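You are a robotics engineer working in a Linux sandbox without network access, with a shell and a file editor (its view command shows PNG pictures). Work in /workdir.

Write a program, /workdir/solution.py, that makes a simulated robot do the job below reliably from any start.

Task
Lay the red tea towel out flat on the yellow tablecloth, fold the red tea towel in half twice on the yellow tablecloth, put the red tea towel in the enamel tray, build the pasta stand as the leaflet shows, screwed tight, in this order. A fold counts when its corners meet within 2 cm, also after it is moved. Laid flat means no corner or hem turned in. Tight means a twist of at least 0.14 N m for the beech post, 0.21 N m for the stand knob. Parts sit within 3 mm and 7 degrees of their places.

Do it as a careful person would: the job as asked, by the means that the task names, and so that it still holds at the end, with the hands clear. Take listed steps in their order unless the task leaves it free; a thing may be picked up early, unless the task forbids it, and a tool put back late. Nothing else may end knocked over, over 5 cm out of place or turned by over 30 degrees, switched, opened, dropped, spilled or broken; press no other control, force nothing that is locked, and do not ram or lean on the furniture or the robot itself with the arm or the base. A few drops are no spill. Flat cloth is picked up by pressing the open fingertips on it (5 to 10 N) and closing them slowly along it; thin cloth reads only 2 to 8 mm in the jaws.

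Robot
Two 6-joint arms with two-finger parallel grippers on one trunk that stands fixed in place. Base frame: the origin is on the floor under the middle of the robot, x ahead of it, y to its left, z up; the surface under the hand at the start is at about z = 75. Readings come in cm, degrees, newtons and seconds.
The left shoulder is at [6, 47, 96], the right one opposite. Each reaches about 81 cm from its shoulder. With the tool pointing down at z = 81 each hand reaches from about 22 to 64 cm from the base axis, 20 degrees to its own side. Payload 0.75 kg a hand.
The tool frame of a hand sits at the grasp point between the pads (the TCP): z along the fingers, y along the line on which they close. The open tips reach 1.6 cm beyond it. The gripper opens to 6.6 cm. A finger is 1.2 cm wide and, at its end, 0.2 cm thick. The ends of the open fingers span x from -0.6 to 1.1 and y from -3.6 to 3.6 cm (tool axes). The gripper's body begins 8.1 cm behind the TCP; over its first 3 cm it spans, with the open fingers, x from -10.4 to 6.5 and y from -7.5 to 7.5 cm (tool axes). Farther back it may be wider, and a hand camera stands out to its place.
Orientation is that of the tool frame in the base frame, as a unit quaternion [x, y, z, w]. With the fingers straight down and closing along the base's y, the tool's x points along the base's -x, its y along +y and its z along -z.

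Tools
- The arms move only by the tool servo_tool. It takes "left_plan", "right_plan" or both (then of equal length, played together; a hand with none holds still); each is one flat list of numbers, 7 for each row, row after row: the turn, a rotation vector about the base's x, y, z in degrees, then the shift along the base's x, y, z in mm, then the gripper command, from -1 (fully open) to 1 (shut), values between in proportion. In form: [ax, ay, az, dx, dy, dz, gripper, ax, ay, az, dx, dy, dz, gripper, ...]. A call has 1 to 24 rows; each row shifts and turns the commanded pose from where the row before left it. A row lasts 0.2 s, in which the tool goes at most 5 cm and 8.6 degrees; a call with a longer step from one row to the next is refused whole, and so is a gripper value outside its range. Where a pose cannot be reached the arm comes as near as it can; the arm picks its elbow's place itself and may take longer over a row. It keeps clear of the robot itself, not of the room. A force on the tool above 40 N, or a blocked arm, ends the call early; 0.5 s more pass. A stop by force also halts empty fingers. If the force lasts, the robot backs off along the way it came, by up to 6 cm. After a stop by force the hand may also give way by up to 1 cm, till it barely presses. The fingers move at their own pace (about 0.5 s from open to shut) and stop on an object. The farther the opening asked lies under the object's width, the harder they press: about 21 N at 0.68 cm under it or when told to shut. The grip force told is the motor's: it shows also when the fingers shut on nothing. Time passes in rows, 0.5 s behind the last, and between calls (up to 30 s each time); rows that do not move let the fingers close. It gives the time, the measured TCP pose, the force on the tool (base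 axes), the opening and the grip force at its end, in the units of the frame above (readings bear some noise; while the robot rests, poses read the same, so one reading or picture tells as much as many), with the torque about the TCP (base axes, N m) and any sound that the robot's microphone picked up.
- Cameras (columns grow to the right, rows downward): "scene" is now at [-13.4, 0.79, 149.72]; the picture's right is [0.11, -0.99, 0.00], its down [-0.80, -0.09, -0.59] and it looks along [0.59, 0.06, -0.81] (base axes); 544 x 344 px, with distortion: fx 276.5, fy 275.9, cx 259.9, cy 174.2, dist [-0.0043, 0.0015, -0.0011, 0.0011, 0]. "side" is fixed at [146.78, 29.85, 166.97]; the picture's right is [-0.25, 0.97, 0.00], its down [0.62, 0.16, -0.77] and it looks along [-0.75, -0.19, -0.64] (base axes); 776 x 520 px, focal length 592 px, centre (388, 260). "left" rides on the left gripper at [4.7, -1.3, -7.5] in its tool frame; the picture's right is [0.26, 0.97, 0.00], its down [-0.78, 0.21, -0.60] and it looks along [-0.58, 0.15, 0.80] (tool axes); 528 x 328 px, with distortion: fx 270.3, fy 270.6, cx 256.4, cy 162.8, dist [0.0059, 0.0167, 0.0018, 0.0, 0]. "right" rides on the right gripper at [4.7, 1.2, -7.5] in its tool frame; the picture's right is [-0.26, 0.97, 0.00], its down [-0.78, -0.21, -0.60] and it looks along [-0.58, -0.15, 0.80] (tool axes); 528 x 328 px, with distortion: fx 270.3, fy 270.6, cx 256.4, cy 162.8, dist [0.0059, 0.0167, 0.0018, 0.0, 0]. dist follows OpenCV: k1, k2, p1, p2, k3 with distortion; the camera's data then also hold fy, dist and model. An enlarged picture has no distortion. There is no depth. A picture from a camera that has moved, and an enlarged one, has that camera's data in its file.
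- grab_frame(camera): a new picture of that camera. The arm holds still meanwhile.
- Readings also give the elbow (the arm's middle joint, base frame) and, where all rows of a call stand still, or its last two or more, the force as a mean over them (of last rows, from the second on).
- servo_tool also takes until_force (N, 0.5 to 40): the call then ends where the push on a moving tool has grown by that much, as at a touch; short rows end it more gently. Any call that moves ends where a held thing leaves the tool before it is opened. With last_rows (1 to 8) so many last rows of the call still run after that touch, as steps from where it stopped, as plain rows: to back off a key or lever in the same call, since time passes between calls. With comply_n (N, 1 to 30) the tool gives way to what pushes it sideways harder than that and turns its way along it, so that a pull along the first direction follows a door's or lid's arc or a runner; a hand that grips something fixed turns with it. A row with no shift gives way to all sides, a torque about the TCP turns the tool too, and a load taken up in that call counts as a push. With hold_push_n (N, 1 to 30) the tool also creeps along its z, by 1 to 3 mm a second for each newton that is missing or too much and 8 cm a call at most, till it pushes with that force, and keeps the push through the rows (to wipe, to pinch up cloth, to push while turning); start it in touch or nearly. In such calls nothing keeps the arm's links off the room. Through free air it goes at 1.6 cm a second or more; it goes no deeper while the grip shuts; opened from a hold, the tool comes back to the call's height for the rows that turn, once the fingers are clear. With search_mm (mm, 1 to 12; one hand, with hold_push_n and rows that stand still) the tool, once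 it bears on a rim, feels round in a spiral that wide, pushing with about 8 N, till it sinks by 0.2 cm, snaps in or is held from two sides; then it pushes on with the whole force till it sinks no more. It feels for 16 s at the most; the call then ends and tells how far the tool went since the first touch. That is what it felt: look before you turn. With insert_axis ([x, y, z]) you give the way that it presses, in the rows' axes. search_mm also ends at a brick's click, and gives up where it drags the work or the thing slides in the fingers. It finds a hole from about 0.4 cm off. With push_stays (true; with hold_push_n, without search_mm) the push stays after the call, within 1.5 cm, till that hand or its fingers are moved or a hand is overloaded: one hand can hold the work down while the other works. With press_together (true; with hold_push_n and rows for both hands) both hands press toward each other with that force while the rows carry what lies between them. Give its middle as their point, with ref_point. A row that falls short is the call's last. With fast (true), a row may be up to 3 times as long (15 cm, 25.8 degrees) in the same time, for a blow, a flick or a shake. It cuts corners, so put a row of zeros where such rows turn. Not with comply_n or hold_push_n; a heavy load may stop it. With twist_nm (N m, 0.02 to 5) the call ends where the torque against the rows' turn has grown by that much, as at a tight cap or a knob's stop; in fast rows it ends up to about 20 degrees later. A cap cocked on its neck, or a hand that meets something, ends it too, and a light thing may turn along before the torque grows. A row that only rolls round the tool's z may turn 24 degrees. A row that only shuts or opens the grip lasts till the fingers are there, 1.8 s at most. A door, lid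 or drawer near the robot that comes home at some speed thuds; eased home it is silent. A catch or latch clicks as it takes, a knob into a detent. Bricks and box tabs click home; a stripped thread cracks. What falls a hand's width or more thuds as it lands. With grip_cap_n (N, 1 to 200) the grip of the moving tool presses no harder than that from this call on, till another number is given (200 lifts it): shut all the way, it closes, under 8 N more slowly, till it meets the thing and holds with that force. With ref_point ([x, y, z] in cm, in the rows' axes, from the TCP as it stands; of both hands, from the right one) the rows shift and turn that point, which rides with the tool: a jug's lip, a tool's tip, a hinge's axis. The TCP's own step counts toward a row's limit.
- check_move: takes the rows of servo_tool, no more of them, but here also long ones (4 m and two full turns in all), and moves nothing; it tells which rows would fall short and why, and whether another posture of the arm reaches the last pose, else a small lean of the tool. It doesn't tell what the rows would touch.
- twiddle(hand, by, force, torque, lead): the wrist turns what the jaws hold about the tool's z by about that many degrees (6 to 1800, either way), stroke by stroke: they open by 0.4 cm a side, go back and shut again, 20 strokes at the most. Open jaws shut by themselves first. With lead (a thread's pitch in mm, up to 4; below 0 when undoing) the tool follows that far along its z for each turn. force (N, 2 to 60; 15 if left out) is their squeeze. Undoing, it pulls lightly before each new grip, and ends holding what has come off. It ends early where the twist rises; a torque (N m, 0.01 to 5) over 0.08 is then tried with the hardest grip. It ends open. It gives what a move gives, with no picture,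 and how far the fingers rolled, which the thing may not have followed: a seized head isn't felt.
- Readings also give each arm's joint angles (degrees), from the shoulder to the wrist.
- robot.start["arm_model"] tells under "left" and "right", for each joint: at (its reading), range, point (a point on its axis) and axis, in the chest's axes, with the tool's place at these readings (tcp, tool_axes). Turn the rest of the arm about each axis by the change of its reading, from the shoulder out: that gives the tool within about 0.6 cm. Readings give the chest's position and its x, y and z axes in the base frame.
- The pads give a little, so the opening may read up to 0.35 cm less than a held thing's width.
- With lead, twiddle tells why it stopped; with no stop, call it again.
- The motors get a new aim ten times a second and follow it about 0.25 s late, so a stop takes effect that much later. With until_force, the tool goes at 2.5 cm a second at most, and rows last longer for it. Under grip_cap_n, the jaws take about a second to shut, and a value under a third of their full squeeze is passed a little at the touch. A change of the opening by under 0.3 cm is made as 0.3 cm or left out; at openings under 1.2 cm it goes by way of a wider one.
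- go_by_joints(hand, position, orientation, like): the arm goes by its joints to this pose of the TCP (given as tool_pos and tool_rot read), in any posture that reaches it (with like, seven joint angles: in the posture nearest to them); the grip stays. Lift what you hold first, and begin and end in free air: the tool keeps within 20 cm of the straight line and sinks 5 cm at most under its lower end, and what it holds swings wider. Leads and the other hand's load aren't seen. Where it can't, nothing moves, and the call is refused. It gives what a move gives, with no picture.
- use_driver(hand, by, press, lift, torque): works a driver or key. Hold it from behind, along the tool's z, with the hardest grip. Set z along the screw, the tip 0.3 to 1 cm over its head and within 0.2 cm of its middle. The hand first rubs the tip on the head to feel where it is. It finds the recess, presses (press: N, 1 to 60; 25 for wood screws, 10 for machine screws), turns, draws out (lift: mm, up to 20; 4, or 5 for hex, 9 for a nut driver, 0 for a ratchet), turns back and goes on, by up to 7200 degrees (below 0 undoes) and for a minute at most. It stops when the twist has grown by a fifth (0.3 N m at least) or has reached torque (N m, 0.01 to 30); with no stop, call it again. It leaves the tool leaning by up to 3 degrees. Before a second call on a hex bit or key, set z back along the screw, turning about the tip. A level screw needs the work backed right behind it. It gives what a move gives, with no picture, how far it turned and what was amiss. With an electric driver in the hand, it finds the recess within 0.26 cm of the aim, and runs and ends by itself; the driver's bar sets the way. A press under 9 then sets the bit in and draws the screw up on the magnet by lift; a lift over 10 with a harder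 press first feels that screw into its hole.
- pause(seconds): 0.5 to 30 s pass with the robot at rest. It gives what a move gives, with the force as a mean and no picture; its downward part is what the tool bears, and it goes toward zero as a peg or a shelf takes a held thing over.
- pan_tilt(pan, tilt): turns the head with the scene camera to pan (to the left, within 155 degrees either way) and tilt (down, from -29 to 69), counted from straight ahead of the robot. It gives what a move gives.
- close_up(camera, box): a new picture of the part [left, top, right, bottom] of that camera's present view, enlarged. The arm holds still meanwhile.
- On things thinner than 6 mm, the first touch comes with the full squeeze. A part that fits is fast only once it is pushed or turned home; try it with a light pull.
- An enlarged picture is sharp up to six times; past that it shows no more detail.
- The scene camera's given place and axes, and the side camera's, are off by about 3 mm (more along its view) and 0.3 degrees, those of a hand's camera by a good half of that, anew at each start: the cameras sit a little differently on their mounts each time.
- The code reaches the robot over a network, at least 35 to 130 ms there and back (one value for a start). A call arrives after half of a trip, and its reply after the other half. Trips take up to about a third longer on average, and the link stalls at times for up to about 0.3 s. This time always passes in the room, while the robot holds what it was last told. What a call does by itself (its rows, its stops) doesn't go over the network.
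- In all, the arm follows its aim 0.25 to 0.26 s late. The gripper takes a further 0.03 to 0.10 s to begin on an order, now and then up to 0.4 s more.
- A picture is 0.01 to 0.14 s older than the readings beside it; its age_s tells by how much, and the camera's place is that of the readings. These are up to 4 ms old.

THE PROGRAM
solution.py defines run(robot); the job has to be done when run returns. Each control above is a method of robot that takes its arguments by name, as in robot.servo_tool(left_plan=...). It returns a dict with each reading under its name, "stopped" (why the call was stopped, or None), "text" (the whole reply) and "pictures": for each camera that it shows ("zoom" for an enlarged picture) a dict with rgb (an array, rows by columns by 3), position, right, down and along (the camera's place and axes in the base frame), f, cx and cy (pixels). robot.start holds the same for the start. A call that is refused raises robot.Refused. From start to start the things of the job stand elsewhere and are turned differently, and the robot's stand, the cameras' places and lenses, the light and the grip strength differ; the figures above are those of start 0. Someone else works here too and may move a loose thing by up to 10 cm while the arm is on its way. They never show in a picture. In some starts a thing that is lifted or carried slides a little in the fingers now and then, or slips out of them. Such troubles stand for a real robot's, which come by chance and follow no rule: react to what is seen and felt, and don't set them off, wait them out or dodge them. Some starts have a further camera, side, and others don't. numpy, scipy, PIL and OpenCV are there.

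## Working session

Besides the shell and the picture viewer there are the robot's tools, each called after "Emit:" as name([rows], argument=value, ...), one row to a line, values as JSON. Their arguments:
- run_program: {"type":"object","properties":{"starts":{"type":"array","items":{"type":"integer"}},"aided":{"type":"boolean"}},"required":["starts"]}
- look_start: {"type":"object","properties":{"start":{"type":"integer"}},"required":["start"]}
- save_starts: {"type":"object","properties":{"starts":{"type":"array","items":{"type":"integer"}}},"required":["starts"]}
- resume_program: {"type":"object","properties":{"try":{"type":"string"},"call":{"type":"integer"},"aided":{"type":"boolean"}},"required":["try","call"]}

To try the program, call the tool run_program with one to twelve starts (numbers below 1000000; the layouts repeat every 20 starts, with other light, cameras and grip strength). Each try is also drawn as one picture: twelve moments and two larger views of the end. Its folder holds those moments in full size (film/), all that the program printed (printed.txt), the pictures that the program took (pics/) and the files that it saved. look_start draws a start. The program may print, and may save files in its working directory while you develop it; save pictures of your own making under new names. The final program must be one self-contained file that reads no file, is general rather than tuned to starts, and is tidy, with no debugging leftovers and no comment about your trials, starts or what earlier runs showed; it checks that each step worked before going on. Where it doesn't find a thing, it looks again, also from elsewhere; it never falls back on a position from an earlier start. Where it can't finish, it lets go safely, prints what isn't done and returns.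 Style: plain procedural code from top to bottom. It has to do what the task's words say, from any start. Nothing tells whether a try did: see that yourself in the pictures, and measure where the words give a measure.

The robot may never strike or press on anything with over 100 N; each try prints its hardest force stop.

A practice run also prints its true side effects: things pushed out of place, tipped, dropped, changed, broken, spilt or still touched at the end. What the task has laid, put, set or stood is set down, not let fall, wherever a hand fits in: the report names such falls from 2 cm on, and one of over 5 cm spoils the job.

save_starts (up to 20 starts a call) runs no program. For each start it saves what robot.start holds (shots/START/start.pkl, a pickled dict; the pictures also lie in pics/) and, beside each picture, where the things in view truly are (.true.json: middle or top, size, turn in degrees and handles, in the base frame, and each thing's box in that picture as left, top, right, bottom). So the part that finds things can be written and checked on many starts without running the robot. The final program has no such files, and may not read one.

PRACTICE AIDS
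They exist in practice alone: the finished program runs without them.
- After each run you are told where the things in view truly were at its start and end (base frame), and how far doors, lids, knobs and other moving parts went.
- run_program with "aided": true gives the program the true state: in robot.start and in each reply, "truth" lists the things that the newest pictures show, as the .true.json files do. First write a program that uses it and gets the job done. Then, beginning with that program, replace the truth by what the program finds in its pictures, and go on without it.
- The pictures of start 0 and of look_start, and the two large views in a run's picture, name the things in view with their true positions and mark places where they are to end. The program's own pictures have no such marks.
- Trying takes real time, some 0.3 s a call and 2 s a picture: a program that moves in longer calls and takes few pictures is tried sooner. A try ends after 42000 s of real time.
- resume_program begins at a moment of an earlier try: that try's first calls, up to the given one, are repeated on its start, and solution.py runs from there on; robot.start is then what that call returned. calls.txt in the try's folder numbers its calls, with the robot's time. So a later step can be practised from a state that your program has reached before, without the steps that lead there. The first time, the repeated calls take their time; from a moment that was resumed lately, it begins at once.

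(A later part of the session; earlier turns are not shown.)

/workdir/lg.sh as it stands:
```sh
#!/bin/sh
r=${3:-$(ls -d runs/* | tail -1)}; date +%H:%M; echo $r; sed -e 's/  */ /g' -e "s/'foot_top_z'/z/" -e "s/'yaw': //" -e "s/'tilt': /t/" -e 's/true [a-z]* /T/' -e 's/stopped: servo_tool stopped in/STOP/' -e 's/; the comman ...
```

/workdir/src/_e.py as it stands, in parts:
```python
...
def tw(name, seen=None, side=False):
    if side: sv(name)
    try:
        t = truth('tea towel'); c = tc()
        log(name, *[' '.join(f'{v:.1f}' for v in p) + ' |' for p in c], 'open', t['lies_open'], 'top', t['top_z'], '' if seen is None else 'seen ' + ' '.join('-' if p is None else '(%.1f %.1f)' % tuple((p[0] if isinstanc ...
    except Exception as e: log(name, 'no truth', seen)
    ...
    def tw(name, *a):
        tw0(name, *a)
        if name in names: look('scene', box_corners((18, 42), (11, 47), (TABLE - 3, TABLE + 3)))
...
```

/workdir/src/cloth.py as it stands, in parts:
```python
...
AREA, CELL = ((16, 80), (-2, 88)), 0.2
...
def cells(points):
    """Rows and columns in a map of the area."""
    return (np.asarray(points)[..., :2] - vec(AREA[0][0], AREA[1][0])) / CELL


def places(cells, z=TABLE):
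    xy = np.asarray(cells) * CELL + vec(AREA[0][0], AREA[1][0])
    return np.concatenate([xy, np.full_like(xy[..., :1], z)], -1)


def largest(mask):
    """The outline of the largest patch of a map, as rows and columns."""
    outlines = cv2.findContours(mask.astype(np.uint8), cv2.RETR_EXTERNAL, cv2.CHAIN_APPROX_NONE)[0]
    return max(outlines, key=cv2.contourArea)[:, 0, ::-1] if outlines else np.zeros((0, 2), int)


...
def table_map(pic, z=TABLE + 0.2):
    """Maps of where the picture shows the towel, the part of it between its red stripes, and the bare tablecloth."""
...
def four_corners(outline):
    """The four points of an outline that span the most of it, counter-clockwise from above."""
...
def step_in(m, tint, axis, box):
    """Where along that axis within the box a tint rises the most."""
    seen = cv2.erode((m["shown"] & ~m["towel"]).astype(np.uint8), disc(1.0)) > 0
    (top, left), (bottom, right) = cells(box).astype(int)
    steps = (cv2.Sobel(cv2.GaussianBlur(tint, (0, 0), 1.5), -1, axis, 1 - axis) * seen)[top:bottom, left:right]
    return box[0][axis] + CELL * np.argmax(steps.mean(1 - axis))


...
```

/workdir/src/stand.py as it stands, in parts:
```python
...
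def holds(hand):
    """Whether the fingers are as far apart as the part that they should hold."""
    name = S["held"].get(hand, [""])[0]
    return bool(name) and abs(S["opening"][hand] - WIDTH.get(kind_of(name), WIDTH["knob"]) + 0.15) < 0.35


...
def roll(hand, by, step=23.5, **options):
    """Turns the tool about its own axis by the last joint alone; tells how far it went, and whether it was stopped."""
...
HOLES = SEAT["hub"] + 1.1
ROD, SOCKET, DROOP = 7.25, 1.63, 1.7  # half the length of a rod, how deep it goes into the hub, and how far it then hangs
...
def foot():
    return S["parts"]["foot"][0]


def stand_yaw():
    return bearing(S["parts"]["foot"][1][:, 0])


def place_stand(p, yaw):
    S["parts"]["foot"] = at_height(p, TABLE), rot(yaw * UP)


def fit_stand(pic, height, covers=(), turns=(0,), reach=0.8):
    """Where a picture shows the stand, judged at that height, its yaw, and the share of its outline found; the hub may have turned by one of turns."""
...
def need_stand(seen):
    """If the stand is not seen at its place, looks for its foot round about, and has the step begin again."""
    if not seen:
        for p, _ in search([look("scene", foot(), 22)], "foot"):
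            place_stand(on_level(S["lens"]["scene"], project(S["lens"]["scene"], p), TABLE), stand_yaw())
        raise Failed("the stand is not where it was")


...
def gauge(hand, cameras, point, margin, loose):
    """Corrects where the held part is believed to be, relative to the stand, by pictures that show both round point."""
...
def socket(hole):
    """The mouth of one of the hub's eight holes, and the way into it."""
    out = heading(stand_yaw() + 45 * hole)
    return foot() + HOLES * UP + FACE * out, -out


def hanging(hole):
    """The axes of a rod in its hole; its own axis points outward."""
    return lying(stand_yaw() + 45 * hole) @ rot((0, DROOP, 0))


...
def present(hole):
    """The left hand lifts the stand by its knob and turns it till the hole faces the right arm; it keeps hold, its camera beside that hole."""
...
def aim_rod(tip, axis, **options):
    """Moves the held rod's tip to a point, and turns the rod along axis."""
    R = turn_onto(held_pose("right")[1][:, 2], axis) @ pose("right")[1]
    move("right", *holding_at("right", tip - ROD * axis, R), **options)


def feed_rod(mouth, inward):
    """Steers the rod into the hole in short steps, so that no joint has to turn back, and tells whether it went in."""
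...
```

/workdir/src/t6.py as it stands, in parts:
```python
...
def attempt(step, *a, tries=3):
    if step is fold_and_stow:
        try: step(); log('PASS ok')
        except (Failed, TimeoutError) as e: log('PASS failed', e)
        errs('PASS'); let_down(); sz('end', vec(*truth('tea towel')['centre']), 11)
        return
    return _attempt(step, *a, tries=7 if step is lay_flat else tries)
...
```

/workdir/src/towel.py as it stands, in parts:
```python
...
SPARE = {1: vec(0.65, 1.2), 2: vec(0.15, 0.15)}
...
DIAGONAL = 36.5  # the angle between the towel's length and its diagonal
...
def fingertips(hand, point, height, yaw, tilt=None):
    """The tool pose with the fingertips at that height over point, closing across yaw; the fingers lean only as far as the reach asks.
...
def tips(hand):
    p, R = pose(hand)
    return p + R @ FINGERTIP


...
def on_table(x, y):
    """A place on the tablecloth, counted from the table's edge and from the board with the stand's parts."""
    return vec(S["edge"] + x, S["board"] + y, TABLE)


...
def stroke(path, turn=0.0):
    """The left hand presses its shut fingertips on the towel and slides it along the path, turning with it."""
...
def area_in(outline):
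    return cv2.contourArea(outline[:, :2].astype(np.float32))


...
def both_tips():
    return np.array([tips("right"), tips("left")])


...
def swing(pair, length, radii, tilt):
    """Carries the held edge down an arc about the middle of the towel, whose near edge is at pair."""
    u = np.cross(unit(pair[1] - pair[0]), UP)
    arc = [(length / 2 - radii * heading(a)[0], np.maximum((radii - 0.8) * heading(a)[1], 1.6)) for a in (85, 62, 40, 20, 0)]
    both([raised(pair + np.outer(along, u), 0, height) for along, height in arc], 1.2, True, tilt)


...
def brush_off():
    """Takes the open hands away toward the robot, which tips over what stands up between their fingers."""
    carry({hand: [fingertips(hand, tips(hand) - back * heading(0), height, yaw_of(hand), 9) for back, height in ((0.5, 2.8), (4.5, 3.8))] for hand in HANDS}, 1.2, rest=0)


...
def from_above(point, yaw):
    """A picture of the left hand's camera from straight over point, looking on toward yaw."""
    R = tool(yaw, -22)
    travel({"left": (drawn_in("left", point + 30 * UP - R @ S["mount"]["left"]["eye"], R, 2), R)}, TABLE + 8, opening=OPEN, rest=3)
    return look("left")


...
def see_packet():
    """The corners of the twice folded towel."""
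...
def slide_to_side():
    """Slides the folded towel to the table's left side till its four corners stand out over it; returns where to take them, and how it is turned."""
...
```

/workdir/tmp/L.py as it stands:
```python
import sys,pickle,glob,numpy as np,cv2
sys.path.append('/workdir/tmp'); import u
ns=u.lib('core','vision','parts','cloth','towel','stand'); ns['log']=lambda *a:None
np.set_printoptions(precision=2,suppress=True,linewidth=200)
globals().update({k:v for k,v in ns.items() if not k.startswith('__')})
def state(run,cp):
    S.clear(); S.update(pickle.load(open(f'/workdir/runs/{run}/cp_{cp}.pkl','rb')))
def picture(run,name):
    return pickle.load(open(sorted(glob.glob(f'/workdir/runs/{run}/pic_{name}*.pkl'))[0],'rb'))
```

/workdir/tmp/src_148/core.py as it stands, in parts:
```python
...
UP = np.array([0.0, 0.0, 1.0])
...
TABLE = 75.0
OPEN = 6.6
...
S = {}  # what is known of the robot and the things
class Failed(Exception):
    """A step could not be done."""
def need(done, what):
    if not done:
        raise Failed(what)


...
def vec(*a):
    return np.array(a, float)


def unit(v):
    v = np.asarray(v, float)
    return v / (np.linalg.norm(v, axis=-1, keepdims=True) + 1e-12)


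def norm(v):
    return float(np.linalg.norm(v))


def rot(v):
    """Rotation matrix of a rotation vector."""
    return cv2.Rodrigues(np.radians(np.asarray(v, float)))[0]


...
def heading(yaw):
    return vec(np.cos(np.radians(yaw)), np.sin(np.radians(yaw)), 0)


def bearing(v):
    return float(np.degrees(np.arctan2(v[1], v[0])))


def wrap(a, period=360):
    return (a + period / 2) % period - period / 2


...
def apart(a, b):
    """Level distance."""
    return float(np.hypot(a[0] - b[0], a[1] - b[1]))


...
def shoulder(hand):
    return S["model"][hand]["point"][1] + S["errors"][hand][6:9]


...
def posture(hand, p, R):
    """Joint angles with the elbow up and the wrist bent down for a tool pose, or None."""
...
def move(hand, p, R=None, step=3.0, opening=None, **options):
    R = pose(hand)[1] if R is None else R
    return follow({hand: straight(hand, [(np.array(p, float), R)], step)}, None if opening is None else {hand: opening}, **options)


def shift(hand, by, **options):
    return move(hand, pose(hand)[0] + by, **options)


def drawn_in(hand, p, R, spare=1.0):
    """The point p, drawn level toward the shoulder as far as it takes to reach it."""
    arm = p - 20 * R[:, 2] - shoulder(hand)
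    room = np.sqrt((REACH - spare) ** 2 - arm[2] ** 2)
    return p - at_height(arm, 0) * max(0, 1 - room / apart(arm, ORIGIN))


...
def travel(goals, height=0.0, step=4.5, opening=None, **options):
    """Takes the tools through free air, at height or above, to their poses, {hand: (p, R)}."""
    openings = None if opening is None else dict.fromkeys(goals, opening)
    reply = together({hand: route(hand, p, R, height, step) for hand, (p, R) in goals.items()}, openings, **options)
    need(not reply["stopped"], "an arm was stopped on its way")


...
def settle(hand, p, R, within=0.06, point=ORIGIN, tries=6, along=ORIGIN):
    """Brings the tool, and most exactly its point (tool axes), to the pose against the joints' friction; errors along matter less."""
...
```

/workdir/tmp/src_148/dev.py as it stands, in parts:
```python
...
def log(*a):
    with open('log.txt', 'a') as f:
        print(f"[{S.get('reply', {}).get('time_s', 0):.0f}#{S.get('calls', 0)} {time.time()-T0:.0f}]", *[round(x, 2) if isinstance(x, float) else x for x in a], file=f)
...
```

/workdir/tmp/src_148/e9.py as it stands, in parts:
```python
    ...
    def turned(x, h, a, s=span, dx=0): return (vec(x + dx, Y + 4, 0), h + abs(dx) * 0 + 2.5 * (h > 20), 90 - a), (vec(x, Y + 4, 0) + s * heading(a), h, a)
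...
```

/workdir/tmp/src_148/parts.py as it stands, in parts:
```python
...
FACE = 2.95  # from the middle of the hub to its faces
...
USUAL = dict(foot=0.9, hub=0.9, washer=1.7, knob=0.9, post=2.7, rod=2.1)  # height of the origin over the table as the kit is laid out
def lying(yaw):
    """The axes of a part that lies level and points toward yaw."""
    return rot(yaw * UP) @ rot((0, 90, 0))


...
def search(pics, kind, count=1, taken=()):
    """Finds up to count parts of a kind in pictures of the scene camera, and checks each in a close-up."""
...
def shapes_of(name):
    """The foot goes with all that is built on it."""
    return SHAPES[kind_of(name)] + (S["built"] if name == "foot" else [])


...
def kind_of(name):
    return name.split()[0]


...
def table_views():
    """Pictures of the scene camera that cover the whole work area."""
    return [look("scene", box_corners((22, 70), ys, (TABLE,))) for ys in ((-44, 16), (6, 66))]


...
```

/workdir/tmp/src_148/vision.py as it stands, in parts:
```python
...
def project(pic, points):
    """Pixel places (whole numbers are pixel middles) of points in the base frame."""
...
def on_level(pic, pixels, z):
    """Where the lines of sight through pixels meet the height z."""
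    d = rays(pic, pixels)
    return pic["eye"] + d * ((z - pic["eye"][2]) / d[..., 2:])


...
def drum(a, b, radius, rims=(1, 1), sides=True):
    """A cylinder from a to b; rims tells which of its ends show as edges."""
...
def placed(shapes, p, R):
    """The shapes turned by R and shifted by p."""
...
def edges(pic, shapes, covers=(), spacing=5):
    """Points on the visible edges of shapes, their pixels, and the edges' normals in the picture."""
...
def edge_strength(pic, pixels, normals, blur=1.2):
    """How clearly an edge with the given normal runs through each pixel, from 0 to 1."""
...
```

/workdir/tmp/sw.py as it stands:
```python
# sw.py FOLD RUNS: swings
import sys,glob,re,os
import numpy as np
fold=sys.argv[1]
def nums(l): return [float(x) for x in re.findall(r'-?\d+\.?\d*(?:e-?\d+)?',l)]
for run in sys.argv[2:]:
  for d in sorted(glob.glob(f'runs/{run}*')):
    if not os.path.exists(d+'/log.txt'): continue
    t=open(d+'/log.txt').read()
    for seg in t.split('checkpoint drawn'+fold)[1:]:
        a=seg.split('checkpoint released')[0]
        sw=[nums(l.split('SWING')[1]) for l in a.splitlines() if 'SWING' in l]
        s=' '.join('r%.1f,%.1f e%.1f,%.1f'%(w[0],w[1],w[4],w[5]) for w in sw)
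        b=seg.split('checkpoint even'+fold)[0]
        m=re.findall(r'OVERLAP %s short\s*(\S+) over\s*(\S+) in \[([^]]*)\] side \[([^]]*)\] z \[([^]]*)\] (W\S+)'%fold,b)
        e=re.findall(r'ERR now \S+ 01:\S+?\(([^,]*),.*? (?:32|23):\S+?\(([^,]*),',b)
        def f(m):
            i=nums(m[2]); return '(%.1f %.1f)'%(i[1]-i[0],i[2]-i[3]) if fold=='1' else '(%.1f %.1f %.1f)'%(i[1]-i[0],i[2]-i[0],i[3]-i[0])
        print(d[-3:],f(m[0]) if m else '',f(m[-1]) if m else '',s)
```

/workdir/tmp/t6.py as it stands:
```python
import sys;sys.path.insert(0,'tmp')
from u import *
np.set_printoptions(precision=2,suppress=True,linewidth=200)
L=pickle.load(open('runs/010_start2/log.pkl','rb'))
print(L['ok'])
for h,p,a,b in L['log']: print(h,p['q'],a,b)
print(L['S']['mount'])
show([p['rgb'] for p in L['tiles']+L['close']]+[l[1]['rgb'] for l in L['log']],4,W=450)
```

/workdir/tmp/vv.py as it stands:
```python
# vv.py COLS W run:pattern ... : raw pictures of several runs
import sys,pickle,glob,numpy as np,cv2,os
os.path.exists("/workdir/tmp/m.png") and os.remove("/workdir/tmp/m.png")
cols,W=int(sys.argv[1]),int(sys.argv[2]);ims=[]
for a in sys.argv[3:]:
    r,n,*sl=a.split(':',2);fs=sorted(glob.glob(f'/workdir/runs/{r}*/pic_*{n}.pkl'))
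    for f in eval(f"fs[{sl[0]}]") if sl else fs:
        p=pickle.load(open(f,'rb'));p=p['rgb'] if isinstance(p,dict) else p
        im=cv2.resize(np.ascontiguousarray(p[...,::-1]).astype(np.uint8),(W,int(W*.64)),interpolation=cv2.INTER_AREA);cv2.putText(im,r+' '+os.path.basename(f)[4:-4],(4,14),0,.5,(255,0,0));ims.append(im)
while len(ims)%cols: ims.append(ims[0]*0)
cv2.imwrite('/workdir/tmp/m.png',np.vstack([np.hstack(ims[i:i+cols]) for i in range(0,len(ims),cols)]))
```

```bash
cd /workdir; python3 - <<'E'
s=open('tmp/sw.py').read()
s=s.replace("return '(%.1f %.1f)'%(i[1]-i[0],i[2]-i[3]) if","return '%.1f'%(i[1]-i[0]) if")
open('tmp/sw.py','w').write(s)
E
python3 tmp/sw.py 1 152 153 155 | cut -c1-150
```

```text
140 -0.1 0.5 r13.6,13.8 e0.2,0.4
141 -0.2 0.5 r13.6,13.8 e-1.1,-0.7 r12.7,13.5 e0.5,0.7 r13.4,14.2 e0.2,0.2
142 0.0 0.3 r13.6,13.8 e0.7,0.5 r14.5,14.7 e0.1,0.8 r15.6,15.6 e-0.4,-0.7 r15.4,15.2 e0.1,0.1
143 0.2 0.2 r13.6,13.8 e0.6,0.5 r14.4,15.3 e0.2,0.1
144 0.4 0.1 r13.6,13.8 e0.6,0.1
145 -1.0 -3.1 r13.6,13.8 e-1.1,-1.1 r11.9,12.6 e-1.4,-1.1 r11.5,11.5 e-1.5,-1.1 r11.5,11.5 e-1.7,-1.0
146 -1.1 0.7 r13.6,13.8 e0.6,1.0 r14.3,15.3 e-0.2,0.6
147 -0.1 0.8 r13.6,13.8 e0.7,0.5 r13.4,14.9 e0.4,0.1
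149 -0.3 0.7 r13.6,13.8 e-0.2,0.4
170 -1.1 0.2 r13.6,13.8 e-0.6,0.0
171 -1.2 -0.5 r13.6,13.8 e0.7,0.8 r15.6,15.5 e-1.0,-0.1 r13.7,15.2 e-0.5,0.6
180 -0.7 0.2 r13.2,13.4 e0.8,1.0 r14.2,14.9 e0.4,1.0 r15.2,16.1 e-1.2,-0.8 r13.8,15.2 e-0.2,-0.1
181 -0.5 0.5 r13.2,13.4 e0.1,0.9 r14.1,14.8 e-0.2,0.5
181 -0.5 3.8 r13.2,13.4 e0.3,-0.9 r12.2,12.3 e0.7,0.0
182 -0.9 0.7 r13.2,13.4 e0.2,1.0 r14.1,14.7 e-0.0,0.8 r14.1,15.4 e-0.5,0.2
183 -0.2 0.5 r13.2,13.4 e0.3,0.8 r14.0,14.8 e-0.1,0.2
184 -4.3 -0.2 r13.2,13.4 e0.6,0.9 r13.4,14.8 e0.3,0.9 r13.9,15.6 e-1.0,-0.2 r13.1,15.0 e-1.6,-0.4 r12.0,14.4 e-1.8,0.1
185 -0.8 0.7 r13.2,13.4 e-0.9,-0.8 r12.9,12.4 e0.1,0.6 r13.2,12.9 e0.2,0.7 r13.6,13.4 e-0.3,0.2
186 -1.2 -0.5 r13.2,13.4 e-0.6,-0.1
188 0.3 1.6 r13.2,13.4 e0.3,0.6 r13.8,14.6 e-0.1,0.5
188 -0.4 1.5 r13.2,13.4 e0.3,1.0 r13.1,14.6 e0.2,1.0 r13.4,15.5 e-0.1,0.4
189 0.1 0.5 r13.2,13.4 e0.9,0.9 r14.7,15.2 e0.0,0.1
192 0.0 0.3 r13.2,13.4 e0.1,0.4
192   r13.2,13.4 e-0.5,-1.2 r13.2,12.7 e0.3,-1.4 r12.9,11.7 e0.3,-1.4 r12.9,11.5 e0.3,-1.4 r12.7,11.5 e0.5,-1.4
193 -0.9 0.4 r13.2,13.4 e0.4,0.6 r13.2,14.3 e0.2,0.8 r13.4,15.2 e-0.1,0.2
197 -1.2 0.4 r13.2,13.4 e0.0,1.1 r13.9,15.0 e-0.4,0.8 r13.6,15.6 e-0.1,-0.4
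197 -1.8 1.9 r13.2,13.4 e-1.9,-0.3 r12.1,13.2 e-1.8,0.3 r11.5,12.8 e-1.1,0.9 r11.5,13.3 e-0.8,1.1 r11.5,14.0 e-1.5,0.8
200 0.2 0.1 r13.2,13.4 e0.2,0.5 r14.0,14.2 e0.3,0.8 r14.4,15.3 e-0.7,-0.8 r13.5,14.9 e0.0,0.3
201 0.0 0.1 r13.2,13.4 e0.3,0.8 r13.7,14.7 e0.3,0.6 r13.6,15.4 e0.2,0.0
202 -0.7 0.6 r13.2,13.4 e-0.2,0.4
203 0.5 0.5 r13.2,13.4 e0.4,0.4
204 -0.5 0.9 r13.2,13.4 e-0.1,0.8 r12.8,14.1 e0.0,0.8 r13.1,15.1 e-0.8,-0.3 r12.2,15.3 e-1.1,-0.3 r11.7,14.4 e-1.0,0.6
205 0.4 1.1 r13.2,13.4 e-0.1,0.8 r13.5,14.7 e0.1,0.6 r13.3,15.4 e-0.2,0.3
206 0.8 0.7 r13.2,13.4 e-0.6,0.3
207 -2.2 0.5 r13.2,13.4 e0.5,1.0 r14.9,14.7 e0.1,1.1 r15.6,15.8 e-1.6,-0.4 r14.3,15.0 e-1.4,-0.0 r13.3,14.6 e-1.3,0.6
210 0.1 1.0 r13.2,13.4 e-0.1,0.9 r13.3,14.3 e0.1,1.0 r13.2,15.3 e0.1,0.5
211 0.1 0.1 r13.2,13.4 e0.9,0.7 r14.4,14.8 e0.6,1.0 r15.0,15.8 e0.1,0.1
218 0.0 1.3 r13.2,13.4 e0.4,1.0 r14.2,15.0 e0.1,0.9 r14.8,16.0 e-0.6,-2.8 r13.2,16.0 e0.4,0.8 r14.7,14.3 e0.1,1.1
238 -0.4 0.3 r13.2,13.4 e0.3,0.5 r13.4,14.9 e0.2,0.7 r13.6,15.5 e-0.2,0.0
```

```bash
cd /workdir; python3 tmp/sw.py 2 152 153 155 | awk '{$5="";$6="";$7="";print}' | cut -c1-150; python3 tmp/g2.py 155 | cut -c1-150
```

```text
140 (0.3 -0.5 1.2)    r8.2,8.2 e0.1,0.4
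141 (0.1 -0.1 1.3)    r8.2,8.2 e-0.1,0.3
142 (0.2 0.0 1.5)    r8.2,8.2 e0.3,0.6 r8.7,8.7 e0.2,0.4
144 (0.2 -0.7 2.5)    r8.2,8.2 e0.7,1.0 r9.6,9.6 e0.2,0.4
145 (0.0 -0.2 0.6)    r8.2,8.2 e1.3,1.1 r9.4,9.4 e0.5,0.8 r10.1,10.5 e0.0,0.0
146 (0.6 -1.3 1.2)    r8.2,8.2 e0.6,0.8 r8.8,8.9 e0.3,0.4
147 (0.1 -0.2 1.2)    r8.2,8.2 e0.1,0.4
170 (-0.1 -0.5 1.6)    r8.2,8.2 e0.9,0.9 r9.0,9.3 e0.4,0.2
171 (0.3 -0.6 0.7)    r8.2,8.2 e1.2,0.3 r9.8,8.7 e0.4,-0.1
180 (-0.2 -0.6 1.4)    r8.0,8.0 e0.9,0.4 r8.7,8.7 e0.5,0.3
181 (0.1 -0.3 1.2)    r8.0,8.0 e0.4,0.6 r8.3,8.6 e0.2,0.5 r8.4,9.2 e0.2,0.5
181 (-0.6 -1.3 0.3)    r8.0,8.0 e0.6,-0.3
182 (0.2 -0.6 0.4)    r8.0,8.0 e1.5,0.5 r8.9,9.2 e0.8,0.1 r9.4,9.5 e0.6,0.1
183 (0.2 -0.1 1.5)    r8.0,8.0 e0.5,0.5 r8.5,8.9 e0.2,0.2
184 (-2.4 -0.8 0.0)    r8.0,8.0 e-0.6,0.1
185 (0.3 -0.3 1.3)    r8.0,8.0 e1.8,1.2 r9.4,9.3 e0.7,0.2 r10.0,9.6 e0.5,-0.1
186 (0.3 -0.4 0.7)    r8.0,8.0 e-1.1,1.6 r7.1,8.7 e-0.4,1.3 r7.3,9.7 e-0.6,1.1 r7.2,10.2 e-0.7,0.8
188 (0.3 -0.5 0.4)    r8.0,8.0 e0.9,0.1 r8.6,8.5 e0.7,0.1
189 (0.2 -0.5 1.5)    r8.0,8.0 e0.9,0.5 r8.8,8.6 e0.8,0.5 r9.5,9.0 e0.6,0.2
192 (0.1 8.4 8.7)    r8.0,8.0 e0.6,0.5 r8.5,8.7 e0.7,0.5 r9.1,9.3 e-0.1,-0.7 r8.0,8.6 e0.3,-0.3
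193 (0.2 -0.3 1.2)    r8.0,8.0 e1.3,0.5 r9.2,8.6 e0.6,0.3
197 (0.1 -0.1 2.0)    r8.0,8.0 e1.9,1.2 r9.6,9.2 e1.0,0.4 r10.3,9.8 e0.0,0.0
200 (1.2 -0.6 1.7)    r8.0,8.0 e-0.1,1.3 r8.2,9.2 e0.0,0.7 r8.6,9.6 e0.1,0.4
201 (0.1 -1.7 -0.3)    r8.0,8.0 e1.0,0.6 r9.0,8.8 e0.6,0.4 r9.4,9.3 e0.5,0.2
202 (0.2 -0.5 0.7)    r8.0,8.0 e1.0,0.7 r9.1,9.1 e0.3,0.2
203 (0.2 -0.3 0.7)    r8.0,8.0 e0.9,0.5 r8.8,8.7 e0.4,0.4
204 (-0.1 -1.2 -0.3)    r8.0,8.0 e1.0,0.6 r8.1,8.8 e0.5,0.4 r8.2,9.3 e0.5,0.2
205 (0.2 -1.0 -0.1)    r8.0,8.0 e1.2,0.4 r8.9,8.5 e0.5,0.1
206 (1.1 -0.1 2.0)    r8.0,8.0 e0.8,1.5 r9.0,9.6 e0.0,0.7 r9.1,10.2 e0.0,0.0
207 (2.6 -1.1 2.7)    r8.0,8.0 e0.8,4.8 r9.4,10.6 e-0.1,2.9 r10.2,12.0 e-0.3,2.0 r10.6,12.0 e-0.3,1.8 r10.7,12.0 e-0.2,1.6
210 (0.1 -3.0 1.0)    r8.0,8.0 e0.7,0.3 r8.8,8.5 e0.7,0.3 r9.5,8.5 e0.3,0.2
211 (-0.1 -1.7 -1.1)    r8.0,8.0 e1.5,0.6 r9.1,9.1 e0.6,0.3 r9.8,9.3 e0.0,0.0
218 r8.0,8.0 e0.3,0.7 r8.5,8.7   
238 r8.0,8.0 e-0.3,3.5 r8.7,10.7    r7.5,10.9 e-1.4,3.0 r7.2,12.0 e-2.0,1.8
200 bite 3.1 3.5 z2 0.8 t0.6 o 0.50 0.27 0.27 drawn ( 0.4 2.5  1.6) ( 0.8 3.7  1.4) 01 1.1 | c1 1.2 D 2.3 lat 2.0 z3 0.1
201 bite 3.4 4.5 z2 0.8 t0.9 o 0.28 0.28 0.28 drawn (-0.4 2.3  3.4) ( 0.4 3.3  0.0) 01 0.0 | c1 0.1 D 1.4 lat 1.2 z3 1.4
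202 bite 4.1 4.1 z2 0.8 t0.8 o 0.76 0.72 0.72 drawn ( 1.3 3.0  0.8) ( 1.0 4.0  0.3) 01 0.2 | c1 0.2 D 1.2 lat 1.0 z3 0.9
203 bite 4.3 4.8 z2 0.6 t0.7 o 1.12 0.32 0.32 drawn (-0.2 2.7  3.5) ( 1.1 4.1  0.2) 01 0.1 | c1 0.2 D 1.0 lat 1.5 z3 1.5
204 bite 4.6 4.7 z2 0.6 t0.9 o 0.65 0.60 0.60 drawn ( 1.6 1.9  0.7) ( 1.4 3.2 -0.2) 01 -0.5 | c1 -0.1 D 0.9 lat 1.2 z3 1.5
205 bite 4.8 5.2 z2 0.8 t0.5 o 1.10 0.26 0.26 drawn ( 1.4 2.0  3.9) ( 2.8 2.5  1.6) 01 0.3 | c1 0.2 D 0.9 lat 1.5 z3 1.2
206 bite 3.1 3.7 z2 0.7 t0.6 o 0.38 0.36 0.31 drawn ( 0.1 2.5  0.2) ( 0.1 4.0  0.5) 01 1.1 | c1 1.1 D 2.1 lat 2.3 z3 1.1
207 bite 4.3 2.8 z2 0.9 t0.7 o 1.04 1.08 1.08 drawn ( 0.8 1.9  2.7) ( 5.1 -7.1 -9.1) 01 2.4 | c1 2.6 D 3.8 lat -0.1 z3 0.2
210 bite 3.2 3.8 z2 1.0 t1.2 o 0.51 0.43 0.32 drawn ( 1.0 1.6  0.6) (-0.1 3.1  0.1) 01 0.2 | c1 0.1 D 4.0 lat 1.9 z3 0.2
211 bite 3.9 4.0 z2 0.8 t0.8 o 1.03 0.28 0.28 drawn ( 0.1 2.7  3.5) ( 1.2 4.0  0.4) 01 -0.2 | c1 -0.1 D 0.6 lat 1.1 z3 0.5
218 bite 4.4 4.2 z2 0.6 t0.5 o 0.84 0.80 0.30 drawn ( 0.2 1.6  1.1) (-0.2 2.9  0.1) 01 0.2 | 
238 bite 3.1 4.0 z2 0.8 t0.4 o 0.47 0.22 0.22 drawn ( 0.2 0.9  1.8) ( 9.6 -3.1 -9.3) 01 0.3 | 
```

```bash
cd /workdir; ./lg.sh zzzz 210 runs/155_start218 | sed -n '/checkpoint drawn2/,/AGAIN/p' | grep -v "exact" | head -12; ./lg.sh zzzz 170 runs/155_start205 | sed -n '/checkpoint hub/,$p' | grep -v " stand " | head -16; grep -n "^TRAY\|^RIM\|^AREA\|^CELL" src/cloth.py
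```

```text
650#362 checkpoint drawn2
650#363 seen 26.6 33.0 75.1 | 26.8 32.4 75.5 | 42.9 30.1 85.2 | 42.5 31.4 84.2 | open 0.33 top 86.9 seen (24.7 14.2) (51.1 15.5) (50.3 35.4) (26.6 32.3)
650#363 drawn left [42.7 28.5 84.1] t0.01 o0.3 F[6.1 -5.4 -0.8] right [42.5 15. 84.] t-19.74 o0.38 F[1.9 6.2 -0.1]
650#363 drawn 26.6 33.0 75.1 | 26.8 32.4 75.5 | 42.9 30.1 85.2 | 42.5 31.4 84.2 | open 0.33 top 86.9 
650#363 ERR drawn W1.8 01:0.8(-0.2,0.7,-0.4) 32:1.8(-0.4,1.4,-1.0)
650#363 near [24.95 14.17 26.7 32.5] span 13.56
656#366 SWING [7.96 7.96] edge [-0.03 0.09] excess [0.32 0.67] along [5.97 5.91]
661#368 SWING [8.46 8.71] edge [-0.01 0.04] excess [0.16 0.47] along [5.57 5.32]
666#369 low left [31.5 28.7 76.6] t8.65 o0.3 F[1.5 -4.7 3.8] right [29.5 15.2 76.6] t8.77 o0.34 F[1.4 6.5 5.4]
666#369 low 26.6 33.0 75.1 | 26.8 32.4 75.8 | 32.0 30.1 77.6 | 31.9 31.6 76.4 | open 0.26 top 79.2 
674#373 seen 26.7 33.0 75.1 | 26.8 32.5 75.3 | 26.0 31.4 76.8 | 28.6 33.0 76.9 | open 0.27 top 78.5 seen (24.7 14.5) (38.5 13.5) (40.7 32.3) (26.8 33.1)
674#373 ERR released W3.1 01:0.6(-0.1,0.6,-0.2) 03:2.6(-1.9,0.0,-1.8) 02:2.4(0.7,1.6,-1.7)
970#607 checkpoint hub
973#609 spot washer [48.07 -12.44 76.7] [-0.14 0.33 -0.] [-0. 0. 0.] 0.94
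978#613 take washer [-0.08 0.04 -0.04] [0.03 0.21 0.15] [-5.44 -4.74 2.08] 2.41
980#614 STOP row 2 (right hand): the held thing left the tool
980#614 AGAIN an arm was stopped on its way
989#620 spot washer [47.41 -11.37 75.9] [0.46 0.03 -0.8] [-0. -0. -0.] 0.66
1002#626 take washer [0.07 -0.06 0.15] [0.04 0.21 0.] [-2.72 -3.52 0.35] 1.72
1005#628 AGAIN the fingers miss the washer
1021#678 AGAIN the washer is not found
1034#728 FAILED the washer is not found
1034#728 checkpoint failed
5:AREA, CELL = ((16, 80), (-2, 88)), 0.2
7:TRAY, RIM = (24.6, 19.1), 2.9
```

```bash
cd /workdir; ls runs/155_start205 | grep 'pic_06[23]' | head -5| tr '\n' ' '; python3 tmp/vv.py 3 520 155_start205:0609_right 155_start205:0620_right 155_start205:0630_scene; sed -n '/^SHAPES/,/^LYING/p' src/parts.py | grep washer
```

```text
pic_0620_right.pkl pic_0630_scene.pkl pic_0631_scene.pkl pic_0632_scene.pkl pic_0633_scene.pkl     washer=stack((0, 0.4, 1.3, (1, 1))) + [ring(0.4 * UP, UP, 0.35)],
```

View /workdir/tmp/m.png

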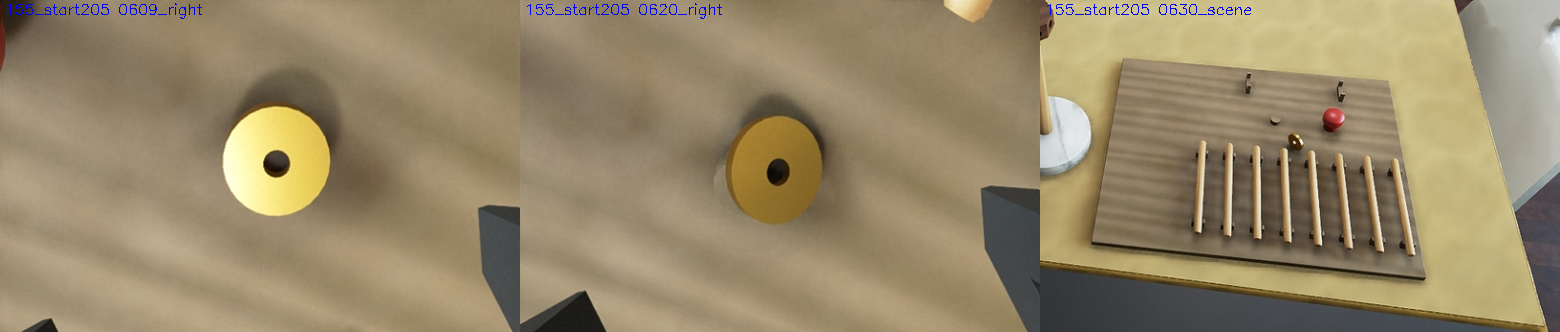

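```bash
cd /workdir; cat > tmp/p1.py <<'E'
import sys; sys.path.append('tmp'); from ed import F
with F('stand') as f:
    f.rep('''        others = [pose for other, pose in S["parts"].items() if kind_of(other) == kind]
        found = search(table_views(), kind, 1, others) or search(table_views(), kind)
''','''        others, pics = [pose for other, pose in S["parts"].items() if kind_of(other) == kind], table_views()
        in_hub = [(on_level(pics[0], project(pics[0], socket(hole)[0] + 6 * hanging(hole)[:, 2]), TABLE + USUAL[kind]), hanging(hole)) for hole in S["filled"]]
        found = search(pics, kind, 1, others + in_hub) or search(pics, kind, 1, in_hub)
''')
    f.rep('''def see_rods():
    """For each hole''','''def turn_by_rods(pic):
    """Corrects how the stand is turned by where the picture shows the rods that are in its hub."""
    covers, yaws, shown = [s for s in placed(shapes_of("foot"), *S["parts"]["foot"]) if s["circles"] or s["lines"]], np.arange(0, 360, 1.5), []
    for yaw in yaws:
        ends = foot() + HOLES * UP + np.outer((FACE + 3, FACE + 12), (lying(yaw) @ rot((0, DROOP, 0)))[:, 2])
        _, pixels, normals = edges(pic, [drum(*ends, 0.5, (0, 0))], covers)
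        aside = np.linspace(-0.7, 0.7, 15)[:, None] * pic["f"] / norm(ends[0] - pic["eye"])
        shown.append(edge_strength(pic, pixels[:, None] + aside * normals[0], normals[:, None])[0].mean(0).max() if len(pixels) > 12 else 0.3)
    score = sum(np.roll(shown, -30 * hole) * (1 if hole in S["filled"] else -0.5) for hole in range(8))
    log('   by rods', stand_yaw(), yaws[np.argmax(score - abs(wrap(yaws - stand_yaw())) / 400)], score.max(), np.median(score))
    place_stand(foot(), yaws[np.argmax(score - abs(wrap(yaws - stand_yaw())) / 400)])


def see_rods():
    """For each hole''')
E
python3 tmp/p1.py; cat > tmp/r2.py <<'E'
from L import *
import subprocess,re,time
def lg(d): return subprocess.run(['./lg.sh','zzzz','260','runs/'+d],capture_output=True,text=True,cwd='/workdir').stdout.splitlines()
order=(0,6,4,2,1,7,5,3)
for run in sys.argv[1:]:
    cp=None;out=[]
    Ls=lg(run)
    for k,l in enumerate(Ls):
        if 'checkpoint rod' in l: cp=l.split()[-1]
        if 'see_rods' in l and cp and ' rods ' not in Ls[k+1]:
            state(run,cp); pic=picture(run,'%04d'%int(l.split()[0].split('#')[1]))
            y=float(Ls[k-1].split(']')[1].split()[0]); place_stand(foot(),y+14)
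            p,_,sh=fit_stand(pic,HOLES,reach=1.5); place_stand(p,y+14)
            t=time.time(); turn_by_rods(pic); out.append('%d:%.0f'%(len(S['filled']),wrap(stand_yaw()-y)))
    print(run,*out,'%.2f'%(time.time()-t))
E
cd tmp; python3 r2.py 155_start202 155_start207 155_start211 155_start206 155_start204 155_start201 155_start218 153_start189 153_start184
```

```text
155_start202 1:-3 2:-4 3:-1 4:0 5:-1 6:-1 7:-12 7:34 7:27 7:44 7:99 7:47 0.25
155_start207 1:65 2:-4 3:-1 4:-1 5:1 6:1 6:1 6:1 6:-1 6:-1 6:-1 0.25
155_start211 1:65 2:-2 3:-1 4:0 5:-0 6:-0 7:1 0.25
155_start206 1:62 2:0 3:-1 4:-1 5:-1 6:-1 7:-0 0.24
155_start204 1:64 2:-4 2:-4 3:-1 4:-0 5:1 6:0 7:-1 0.25
155_start201 1:-1 2:-2 3:-2 4:-1 5:1 6:-2 7:1 0.25
155_start218 1:65 2:-2 3:-0 4:-1 5:1 5:2 6:-0 7:-0 0.24
153_start189 1:65 2:-2 3:4 4:1 5:1 6:-0 7:-2 0.24
153_start184 1:6 1:64 2:0 3:-1 4:-1 5:1 6:-3 7:-1 0.24
```

```bash
cd /workdir; cat > tmp/p2.py <<'E'
import sys; sys.path.append('tmp'); from ed import F
with F('stand') as f:
    f.rep('''def see_rods():
''','''def see_rods(turned=False):
''')
    f.rep('''    need_stand(share > 0.45)
    place_stand(p, yaw)
    pic["eye"]''','''    need_stand(share > 0.45)
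    if turned and len(S["filled"]) > 2:
        place_stand(p, yaw)
        turn_by_rods(pic)
        p, yaw, _ = fit_stand(pic, HOLES, reach=0.5)
    place_stand(p, yaw)
    pic["eye"]''')
    f.rep('''        clear = see_rods()[0]
''','''        clear = see_rods(True)[0]
''')
    f.rep('''    if not holds("right"):
        present(hole)
        rods =''','''    present(hole)
    if not holds("right"):
        rods =''')
    f.rep('''    mouth, inward = socket(hole)
    aim_rod(mouth - 1.9 * inward, inward, step=1.2)
    gauge("right", ("scene", "left"), mouth - 3 * inward, 7, (0.3, 0.3, 0.3, 1.5, 1.5, 1.5))
    mouth, inward = socket(hole)
    if not feed_rod(mouth, inward):
        shift("right", -3 * inward, step=1)
        raise Failed("a rod does not go into the hub")
''','''    mouth, inward = socket(hole)
    try:
        for gap in (3.4, 1.9):
            aim_rod(mouth - gap * inward, inward, step=1.2)
            gauge("right", ("scene", "left"), mouth - 3 * inward, 7, (0.3, 0.3, 0.3, 1.5, 1.5, 1.5))
            mouth, inward = socket(hole)
        need(feed_rod(mouth, inward), "a rod does not go into the hub")
    except Failed:
        for by, step in ((-3 * inward, 1), (-14 * inward + 3 * UP, 3)):
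            shift("right", by, step=step, rest=0)
        raise
''')
    f.rep('''    travel({hand: (drawn_in(hand, p - 7 * R[:, 2], R), R)}, TABLE + height, opening=OPEN)
''','''    back = unit(UP * (kind_of(name) == "rod") - 2 * R[:, 2])  # the rods lie so near the robot that the hand has to come more steeply
    travel({hand: (drawn_in(hand, p + 7 * back, R), R)}, TABLE + height, opening=OPEN)
''')
    f.rep('''    move(hand, p - 3 * R[:, 2], R, opening=opening)
    settle(hand, p - 3 * R[:, 2], R, 0.25, tries=2)
''','''    move(hand, p + 3 * back, R, opening=opening)
    settle(hand, p + 3 * back, R, 0.25, tries=2)
''')
    f.rep('''    (p, R), back = S["parts"][name], 3.5 - np.random.uniform(0, 2) * (name in S["strays"])
''','''    p, R = S["parts"][name]
    back = np.random.uniform(1.5, 3.5) if name in S["strays"] else np.clip(p[0] - shoulder("right")[0] - 26.7, 2.2, 3.5)
''')
with F('towel') as f:
    f.rep("BITE = {1: 4.7, 2: 4.0}","BITE = {1: 4.7, 2: 4.4}")
    f.rep("SPARE = {1: vec(0.65, 1.2)","SPARE = {1: vec(0.55, 1.15)")
    f.rep("OVERHANG = 3.7  # how far the folded towel's corners stand out over the table's side when they are taken","PINNED = 5.8  # how far from its corners the folded towel is pressed to slide it")
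    f.rep('''    radii, drawn, excess = length / 2 - 6.1 + 0.4 * spare, both_tips(), np.zeros(2)
    for _ in range(5):
''','''    radii, drawn, excess = length / 2 - 6.1 - 0.3 * spare[::-1], both_tips(), np.zeros(2)
    for _ in range(8):
''')
    f.rep('''        excess = (excess + excess.mean()) / 2
        radii = np.clip(length / 2 - (both_tips() - pair) @ u + 1.05 * excess, length / 2 - 7.5, length / 2 - 2)
        if (abs(excess) < (0.55, 0.4)).all():
            break
    if beyond and excess[0] > -0.2:
        swing(pair, length, radii + vec(beyond, -0.15), tilt)
''','''        excess = 0.85 * excess + 0.15 * excess[::-1]
        radii = np.clip(length / 2 - (both_tips() - pair) @ u + np.minimum(excess, np.maximum(0.6, excess - 0.6)), length / 2 - 7.5, length / 2 - 2)
        if (abs(excess) < (0.55, 0.5)).all():
            break
    if beyond and excess[0] > -0.2:
        swing(pair, length, radii + vec(beyond, -0.25), tilt)
''')
    f.rep("length, 0.5, -20, SPARE[1])","length, 0.3, -20, SPARE[1])")
    f.rep('''length, 0.1, 9, SPARE[2], 0.9)
    brush_off()
    attempt(turn_out_hem, 16.5)
''','''length, 0.35, 9, SPARE[2], 0.75)
    brush_off()
''')
    f.rep('''    attempt(turn_out_hem, 14.5)
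''','')
    f.rep('''    attempt(fold_once)
''','''    attempt(fold_once)
    attempt(turn_out_hem, 14.5)
''')
    f.rep('''    attempt(fold_again)
''','''    attempt(fold_again)
    attempt(turn_out_hem, 16.5)
''')
    f.rep('''    for x in (1.3, back):
''','''    while posture("right", *fingertips("right", on_table(back + 0.5, 3.8), 0.4, 90, 0)) is None and back > 10:
        back -= 0.5
    for x in (1.3, back):
''')
    f.fn('slide_to_side','''def slide_to_side():
    """Slides the folded towel to the table's left side till its four corners stand out over it; returns where to take them, and how it is turned."""
    for _ in range(4):
        m = table_map(from_above(on_table(-2, 48.5) + 6 * UP, 20), TABLE)
        side = S.setdefault("side", step_in(m, m["tints"][1], 1, (on_table(3, 55), (S["edge"] + 18, AREA[1][1] - 1, TABLE))))
        m["towel"][:, int(cells(vec(0, side - 1.5, 0))[1]):] = False
        outline = S["towel"] = places(largest(m["towel"]))
        corners = box_of(outline if len(outline) * CELL ** 2 > 180 else see_packet())
        corners = np.roll(corners, 1 - np.argmin(corners @ heading(102)), 0)
        yaw = bearing(corners[3] - corners[0])
        start, end = corners[3] - PINNED * heading(yaw + DIAGONAL), vec(S["edge"] + 8.5, side - 1.4, TABLE)
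        log('overhang', side, 'tip', corners[3], 'yaw', yaw, end - start); tw('seen')
        if start[1] > end[1] - 2.5:
            return vec(corners[3, 0] + 2.4, side + 0.7, TABLE - 0.8), yaw
        stroke(np.linspace(start, end, 3), np.clip(68 - yaw, -apart(start, end), apart(start, end)), 1.5)
    raise Failed("the towel's corners do not stand out over the table's side")
''')
    f.rep("def stroke(path, turn=0.0):","def stroke(path, turn=0.0, within=0.7):")
    f.rep('''        if apart(point, tips("left")) > 0.7:''','''        if apart(point, tips("left")) > within:''')
    f.rep('''        if short > 1.15 - 0.3 * fold and not floor:''','''        if short > 1.15 - 0.3 * fold:''')
    f.rep('''    for _ in range(4):
        if short >''','''    for _ in range(2):
        if short >''')
    f.rep('''        if short < 1 or floor:''','''        if short < 0.9:''')
E
python3 tmp/p2.py; sed -n '/^def cells/,/^def table_map/p;/^def four_corners/,/^def sharp/p' src/cloth.py; cat src/t6.py; grep -n "^def " src/cloth.py
```

```text
def cells(points):
    """Rows and columns in a map of the area."""
    return (np.asarray(points)[..., :2] - vec(AREA[0][0], AREA[1][0])) / CELL


def places(cells, z=TABLE):
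    xy = np.asarray(cells) * CELL + vec(AREA[0][0], AREA[1][0])
    return np.concatenate([xy, np.full_like(xy[..., :1], z)], -1)


def largest(mask):
    """The outline of the largest patch of a map, as rows and columns."""
    outlines = cv2.findContours(mask.astype(np.uint8), cv2.RETR_EXTERNAL, cv2.CHAIN_APPROX_NONE)[0]
    return max(outlines, key=cv2.contourArea)[:, 0, ::-1] if outlines else np.zeros((0, 2), int)


def filled(outline, like):
    return cv2.fillPoly(np.zeros(like.shape[:2], np.uint8), [np.round(outline[:, ::-1]).astype(np.int32)], 1) > 0


def tints(rgb, shown):
    """How much redder, bluer and lighter than the tablecloth each place is."""
    r, g, b = np.log(cv2.GaussianBlur(rgb.astype(np.float32) + 6, (0, 0), 0.7)).transpose(2, 0, 1)
    yellow = shown & (r - g < 0.35) & (g - b > 0.2) & (r > 4.7)
    return [c - np.median(c[yellow if yellow.any() else shown]) for c in (r - g, b - g, r)]


def table_map(pic, z=TABLE + 0.2):
def four_corners(outline):
    """The four points of an outline that span the most of it, counter-clockwise from above."""
    hull = outline[ConvexHull(outline).vertices].astype(float)
    gap = hull[None] - hull[:, None]
    side = gap[:, :, None, 0] * gap[:, None, :, 1] - gap[:, :, None, 1] * gap[:, None, :, 0]
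    a, c = np.unravel_index(np.argmax(side.max(2) - side.min(2)), side.shape[:2])
    return hull[[a, side[a, c].argmin(), c, side[a, c].argmax()]]


def corner_at(outline, guess, a, b):
    """The corner near guess whose edges leave it along a and b, and how much of its tip is missing; or None."""
    near = outline[np.linalg.norm(outline - guess, axis=1) < 10]
    if len(near) < 30:
        return None
    tip, sides = near[np.argmin(near @ (a + b))], []
    for along, inward in ((a, b), (b, a)):
        far, off = (outline - tip) @ along, (outline - tip) @ inward
        on = (far > 3) & (far < 8) & (abs(off) < 3)
        if on.sum() < 12:
            return None
        slope, first = np.polyfit(far[on], off[on], 1)
        sides.append((tip + first * inward, along + slope * inward))
    (p, u), (q, v) = sides
    corner = p + u * np.linalg.lstsq(np.c_[u, -v], q - p, rcond=None)[0][0]
    return corner, np.linalg.norm(near - corner, axis=1).min()


def sharp_corners(outline, corners):
LIMIT = 4500
K = START % 20
_attempt = attempt
def attempt(step, *a, tries=3):
    if step is fold_and_stow:
        try: step(); log('PASS ok')
        except (Failed, TimeoutError) as e: log('PASS failed', e)
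        errs('PASS'); let_down(); sz('end', vec(*truth('tea towel')['centre']), 11)
        return
    return _attempt(step, *a, tries=7 if step is lay_flat else tries)
_see_layers = see_layers
def see_layers(corner, inward, beside, fold):
    c, short, over = r = _see_layers(corner, inward, beside, fold)
    t = tc(); t = t[np.sort(np.argsort(np.linalg.norm(t - c, axis=1))[:2 * fold])]
    if fold == 1: t = t[np.argsort(t[:, 2])]
    log('OVERLAP %d short %4.1f over %4.1f' % (fold, short, over), 'in', ((t - c) @ inward).round(1), 'side', ((t - c) @ beside).round(1), 'z', (t - c)[:, 2].round(1), 'W%.1f' % max(norm(a - b) for a in t for b in t))
    return r
_even_up = even_up
def even_up(*a):
    log('EVEN', a, _even_up(*a)); return True
10:def disc(radius):
15:def cells(points):
20:def places(cells, z=TABLE):
25:def largest(mask):
31:def filled(outline, like):
35:def tints(rgb, shown):
42:def table_map(pic, z=TABLE + 0.2):
60:def four_corners(outline):
69:def corner_at(outline, guess, a, b):
87:def sharp_corners(outline, corners):
93:def sides_of(corners):
97:def edge_at(outline, point, inward):
104:def stripes_at(m, edge, inward, deep):
111:def stripes_along(towel, k):
118:def step_in(m, tint, axis, box):
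126:def free_area(m):
132:def tray_in(pic):
152:def rectangle(middle, yaw, size):
157:def border(middle, yaw, size, gap=0.0):
```

```bash
cd /workdir; cat > tmp/p3.py <<'E'
import sys; sys.path.append('tmp'); from ed import F
with F('towel') as f:
    f.rep("length / 2 - 6.1 - 0.3 * spare[::-1]","length / 2 - 6.4 + 0.4 * spare")
    f.rep("outline if len(outline) * CELL ** 2 > 180 else","outline if len(outline) and area_in(outline) > 180 else")
with F('cloth') as f:
    f.rep('''def corner_at(''','''def box_of(outline):
    """The corners of the smallest rectangle round an outline, counter-clockwise from above."""
    return places(four_corners(cv2.boxPoints(cv2.minAreaRect(cells(outline).astype(np.float32)))))


def corner_at(''')
E
python3 tmp/p3.py; cat > tmp/sd2.py <<'E'
from L import *
import subprocess,re
def lg(d): return subprocess.run(['./lg.sh','zzzz','260',d],capture_output=True,text=True,cwd='/workdir').stdout.splitlines()
def nums(l): return [float(x) for x in re.findall(r'-?\d+\.?\d*',l.split(' ',1)[1])]
for r in sys.argv[1:]:
  for d in sorted(glob.glob(f'/workdir/runs/{r}*')):
    Ls=lg(d); run=d.split('/')[-1]
    i=[k for k,l in enumerate(Ls) if ' overhang ' in l]
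    if len(i)<2: continue
    state(run,sorted(glob.glob(d+'/cp_f*'))[-1].split('cp_')[-1][:-4]); side=nums(Ls[i[0]])[0]; o=[]
    for k in i[:2]:
        c=np.array(nums([l for l in Ls[:k] if ' seen ' in l][-1])[:12]).reshape(4,3)
        m=table_map(picture(run,'%04d'%int(Ls[k].split()[0].split('#')[1])),TABLE)
        m["towel"][:, int(cells(vec(0, side - 1.5, 0))[1]):] = False
        outline=places(largest(m['towel'])); corners=box_of(outline)
        corners = np.roll(corners, 1 - np.argmin(corners @ heading(102)), 0); yaw = bearing(corners[3] - corners[0])
        o.append('%d %.0f %s'%(area_in(outline),yaw,(corners[3]-c.mean(0))[:2].round(1)))
    print(run[-3:],' | '.join(o),end='  ;  ' if int(run[-1])%2 else '\n')
E
cd tmp; python3 sd2.py 152 153 155
```

```text
140 255 90 [-1.2 -0.1] | 215 46 [0.7 1.4]
141 257 85 [-0.8  0.3] | 229 49 [0.9 2.9]  ;  142 263 90 [-0.   1.3] | 207 61 [-0.2  1.6]
144 262 88 [-0.5  0.5] | 221 48 [1.  1.5]
146 260 93 [-1.8  0.7] | 217 64 [-1.   1.3]
147 256 87 [-1.1  1.2] | 222 55 [0.2 3.6]  ;  170 260 86 [-1.5  0.7] | 197 63 [-1.3  1.2]
171 267 86 [-0.2  0.8] | 257 97 [-18.7  -6.6]  ;  180 265 85 [-1.   1.2] | 201 63 [-1.   1.5]
181 262 83 [-0.5  1.1] | 228 58 [-0.1  2.2]  ;  182 260 85 [-1.2  0.4] | 209 61 [-1.1  1.3]
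183 257 88 [-0.9  0.4] | 206 53 [0.4 3.8]  ;  184 284 93 [-2.8  1.8] | 222 48 [-0.7  4. ]
185 258 85 [-0.2  0.7] | 213 43 [0.5 1.1]  ;  186 252 95 [-0.9  1.5] | 200 60 [0.1 0.8]
188 264 83 [-0.8  1.4] | 224 63 [-0.7  1.5]
189 261 89 [-0.6  1.3] | 224 50 [0.2 2.8]  ;  192 252 84 [-4.8  1.2] | 205 60 [-4.7  3.7]
193 264 89 [-0.7  0.8] | 209 64 [-0.5  0.9]  ;  197 261 81 [-1.4  0.7] | 231 67 [-0.8  0.9]  ;  201 262 84 [-0.7  1.5] | 244 58 [-0.7  2.4]  ;  202 258 88 [-0.2  0.6] | 231 50 [1.  1.1]
203 266 88 [-0.6  1.3] | 239 45 [0.7 1.3]  ;  204 260 86 [-0.9  1.2] | 214 55 [-0.   3.3]
205 259 86 [-1.4  0.7] | 294 90 [-16.3  -5.2]  ;  206 268 96 [-1.9  0.2] | 249 63 [-0.9  1.6]
207 303 91 [-1.7  1.7] | 241 56 [0.4 3.9]  ;  211 269 85 [-0.6  0.7] | 241 47 [0.3 1.3]  ;  
```

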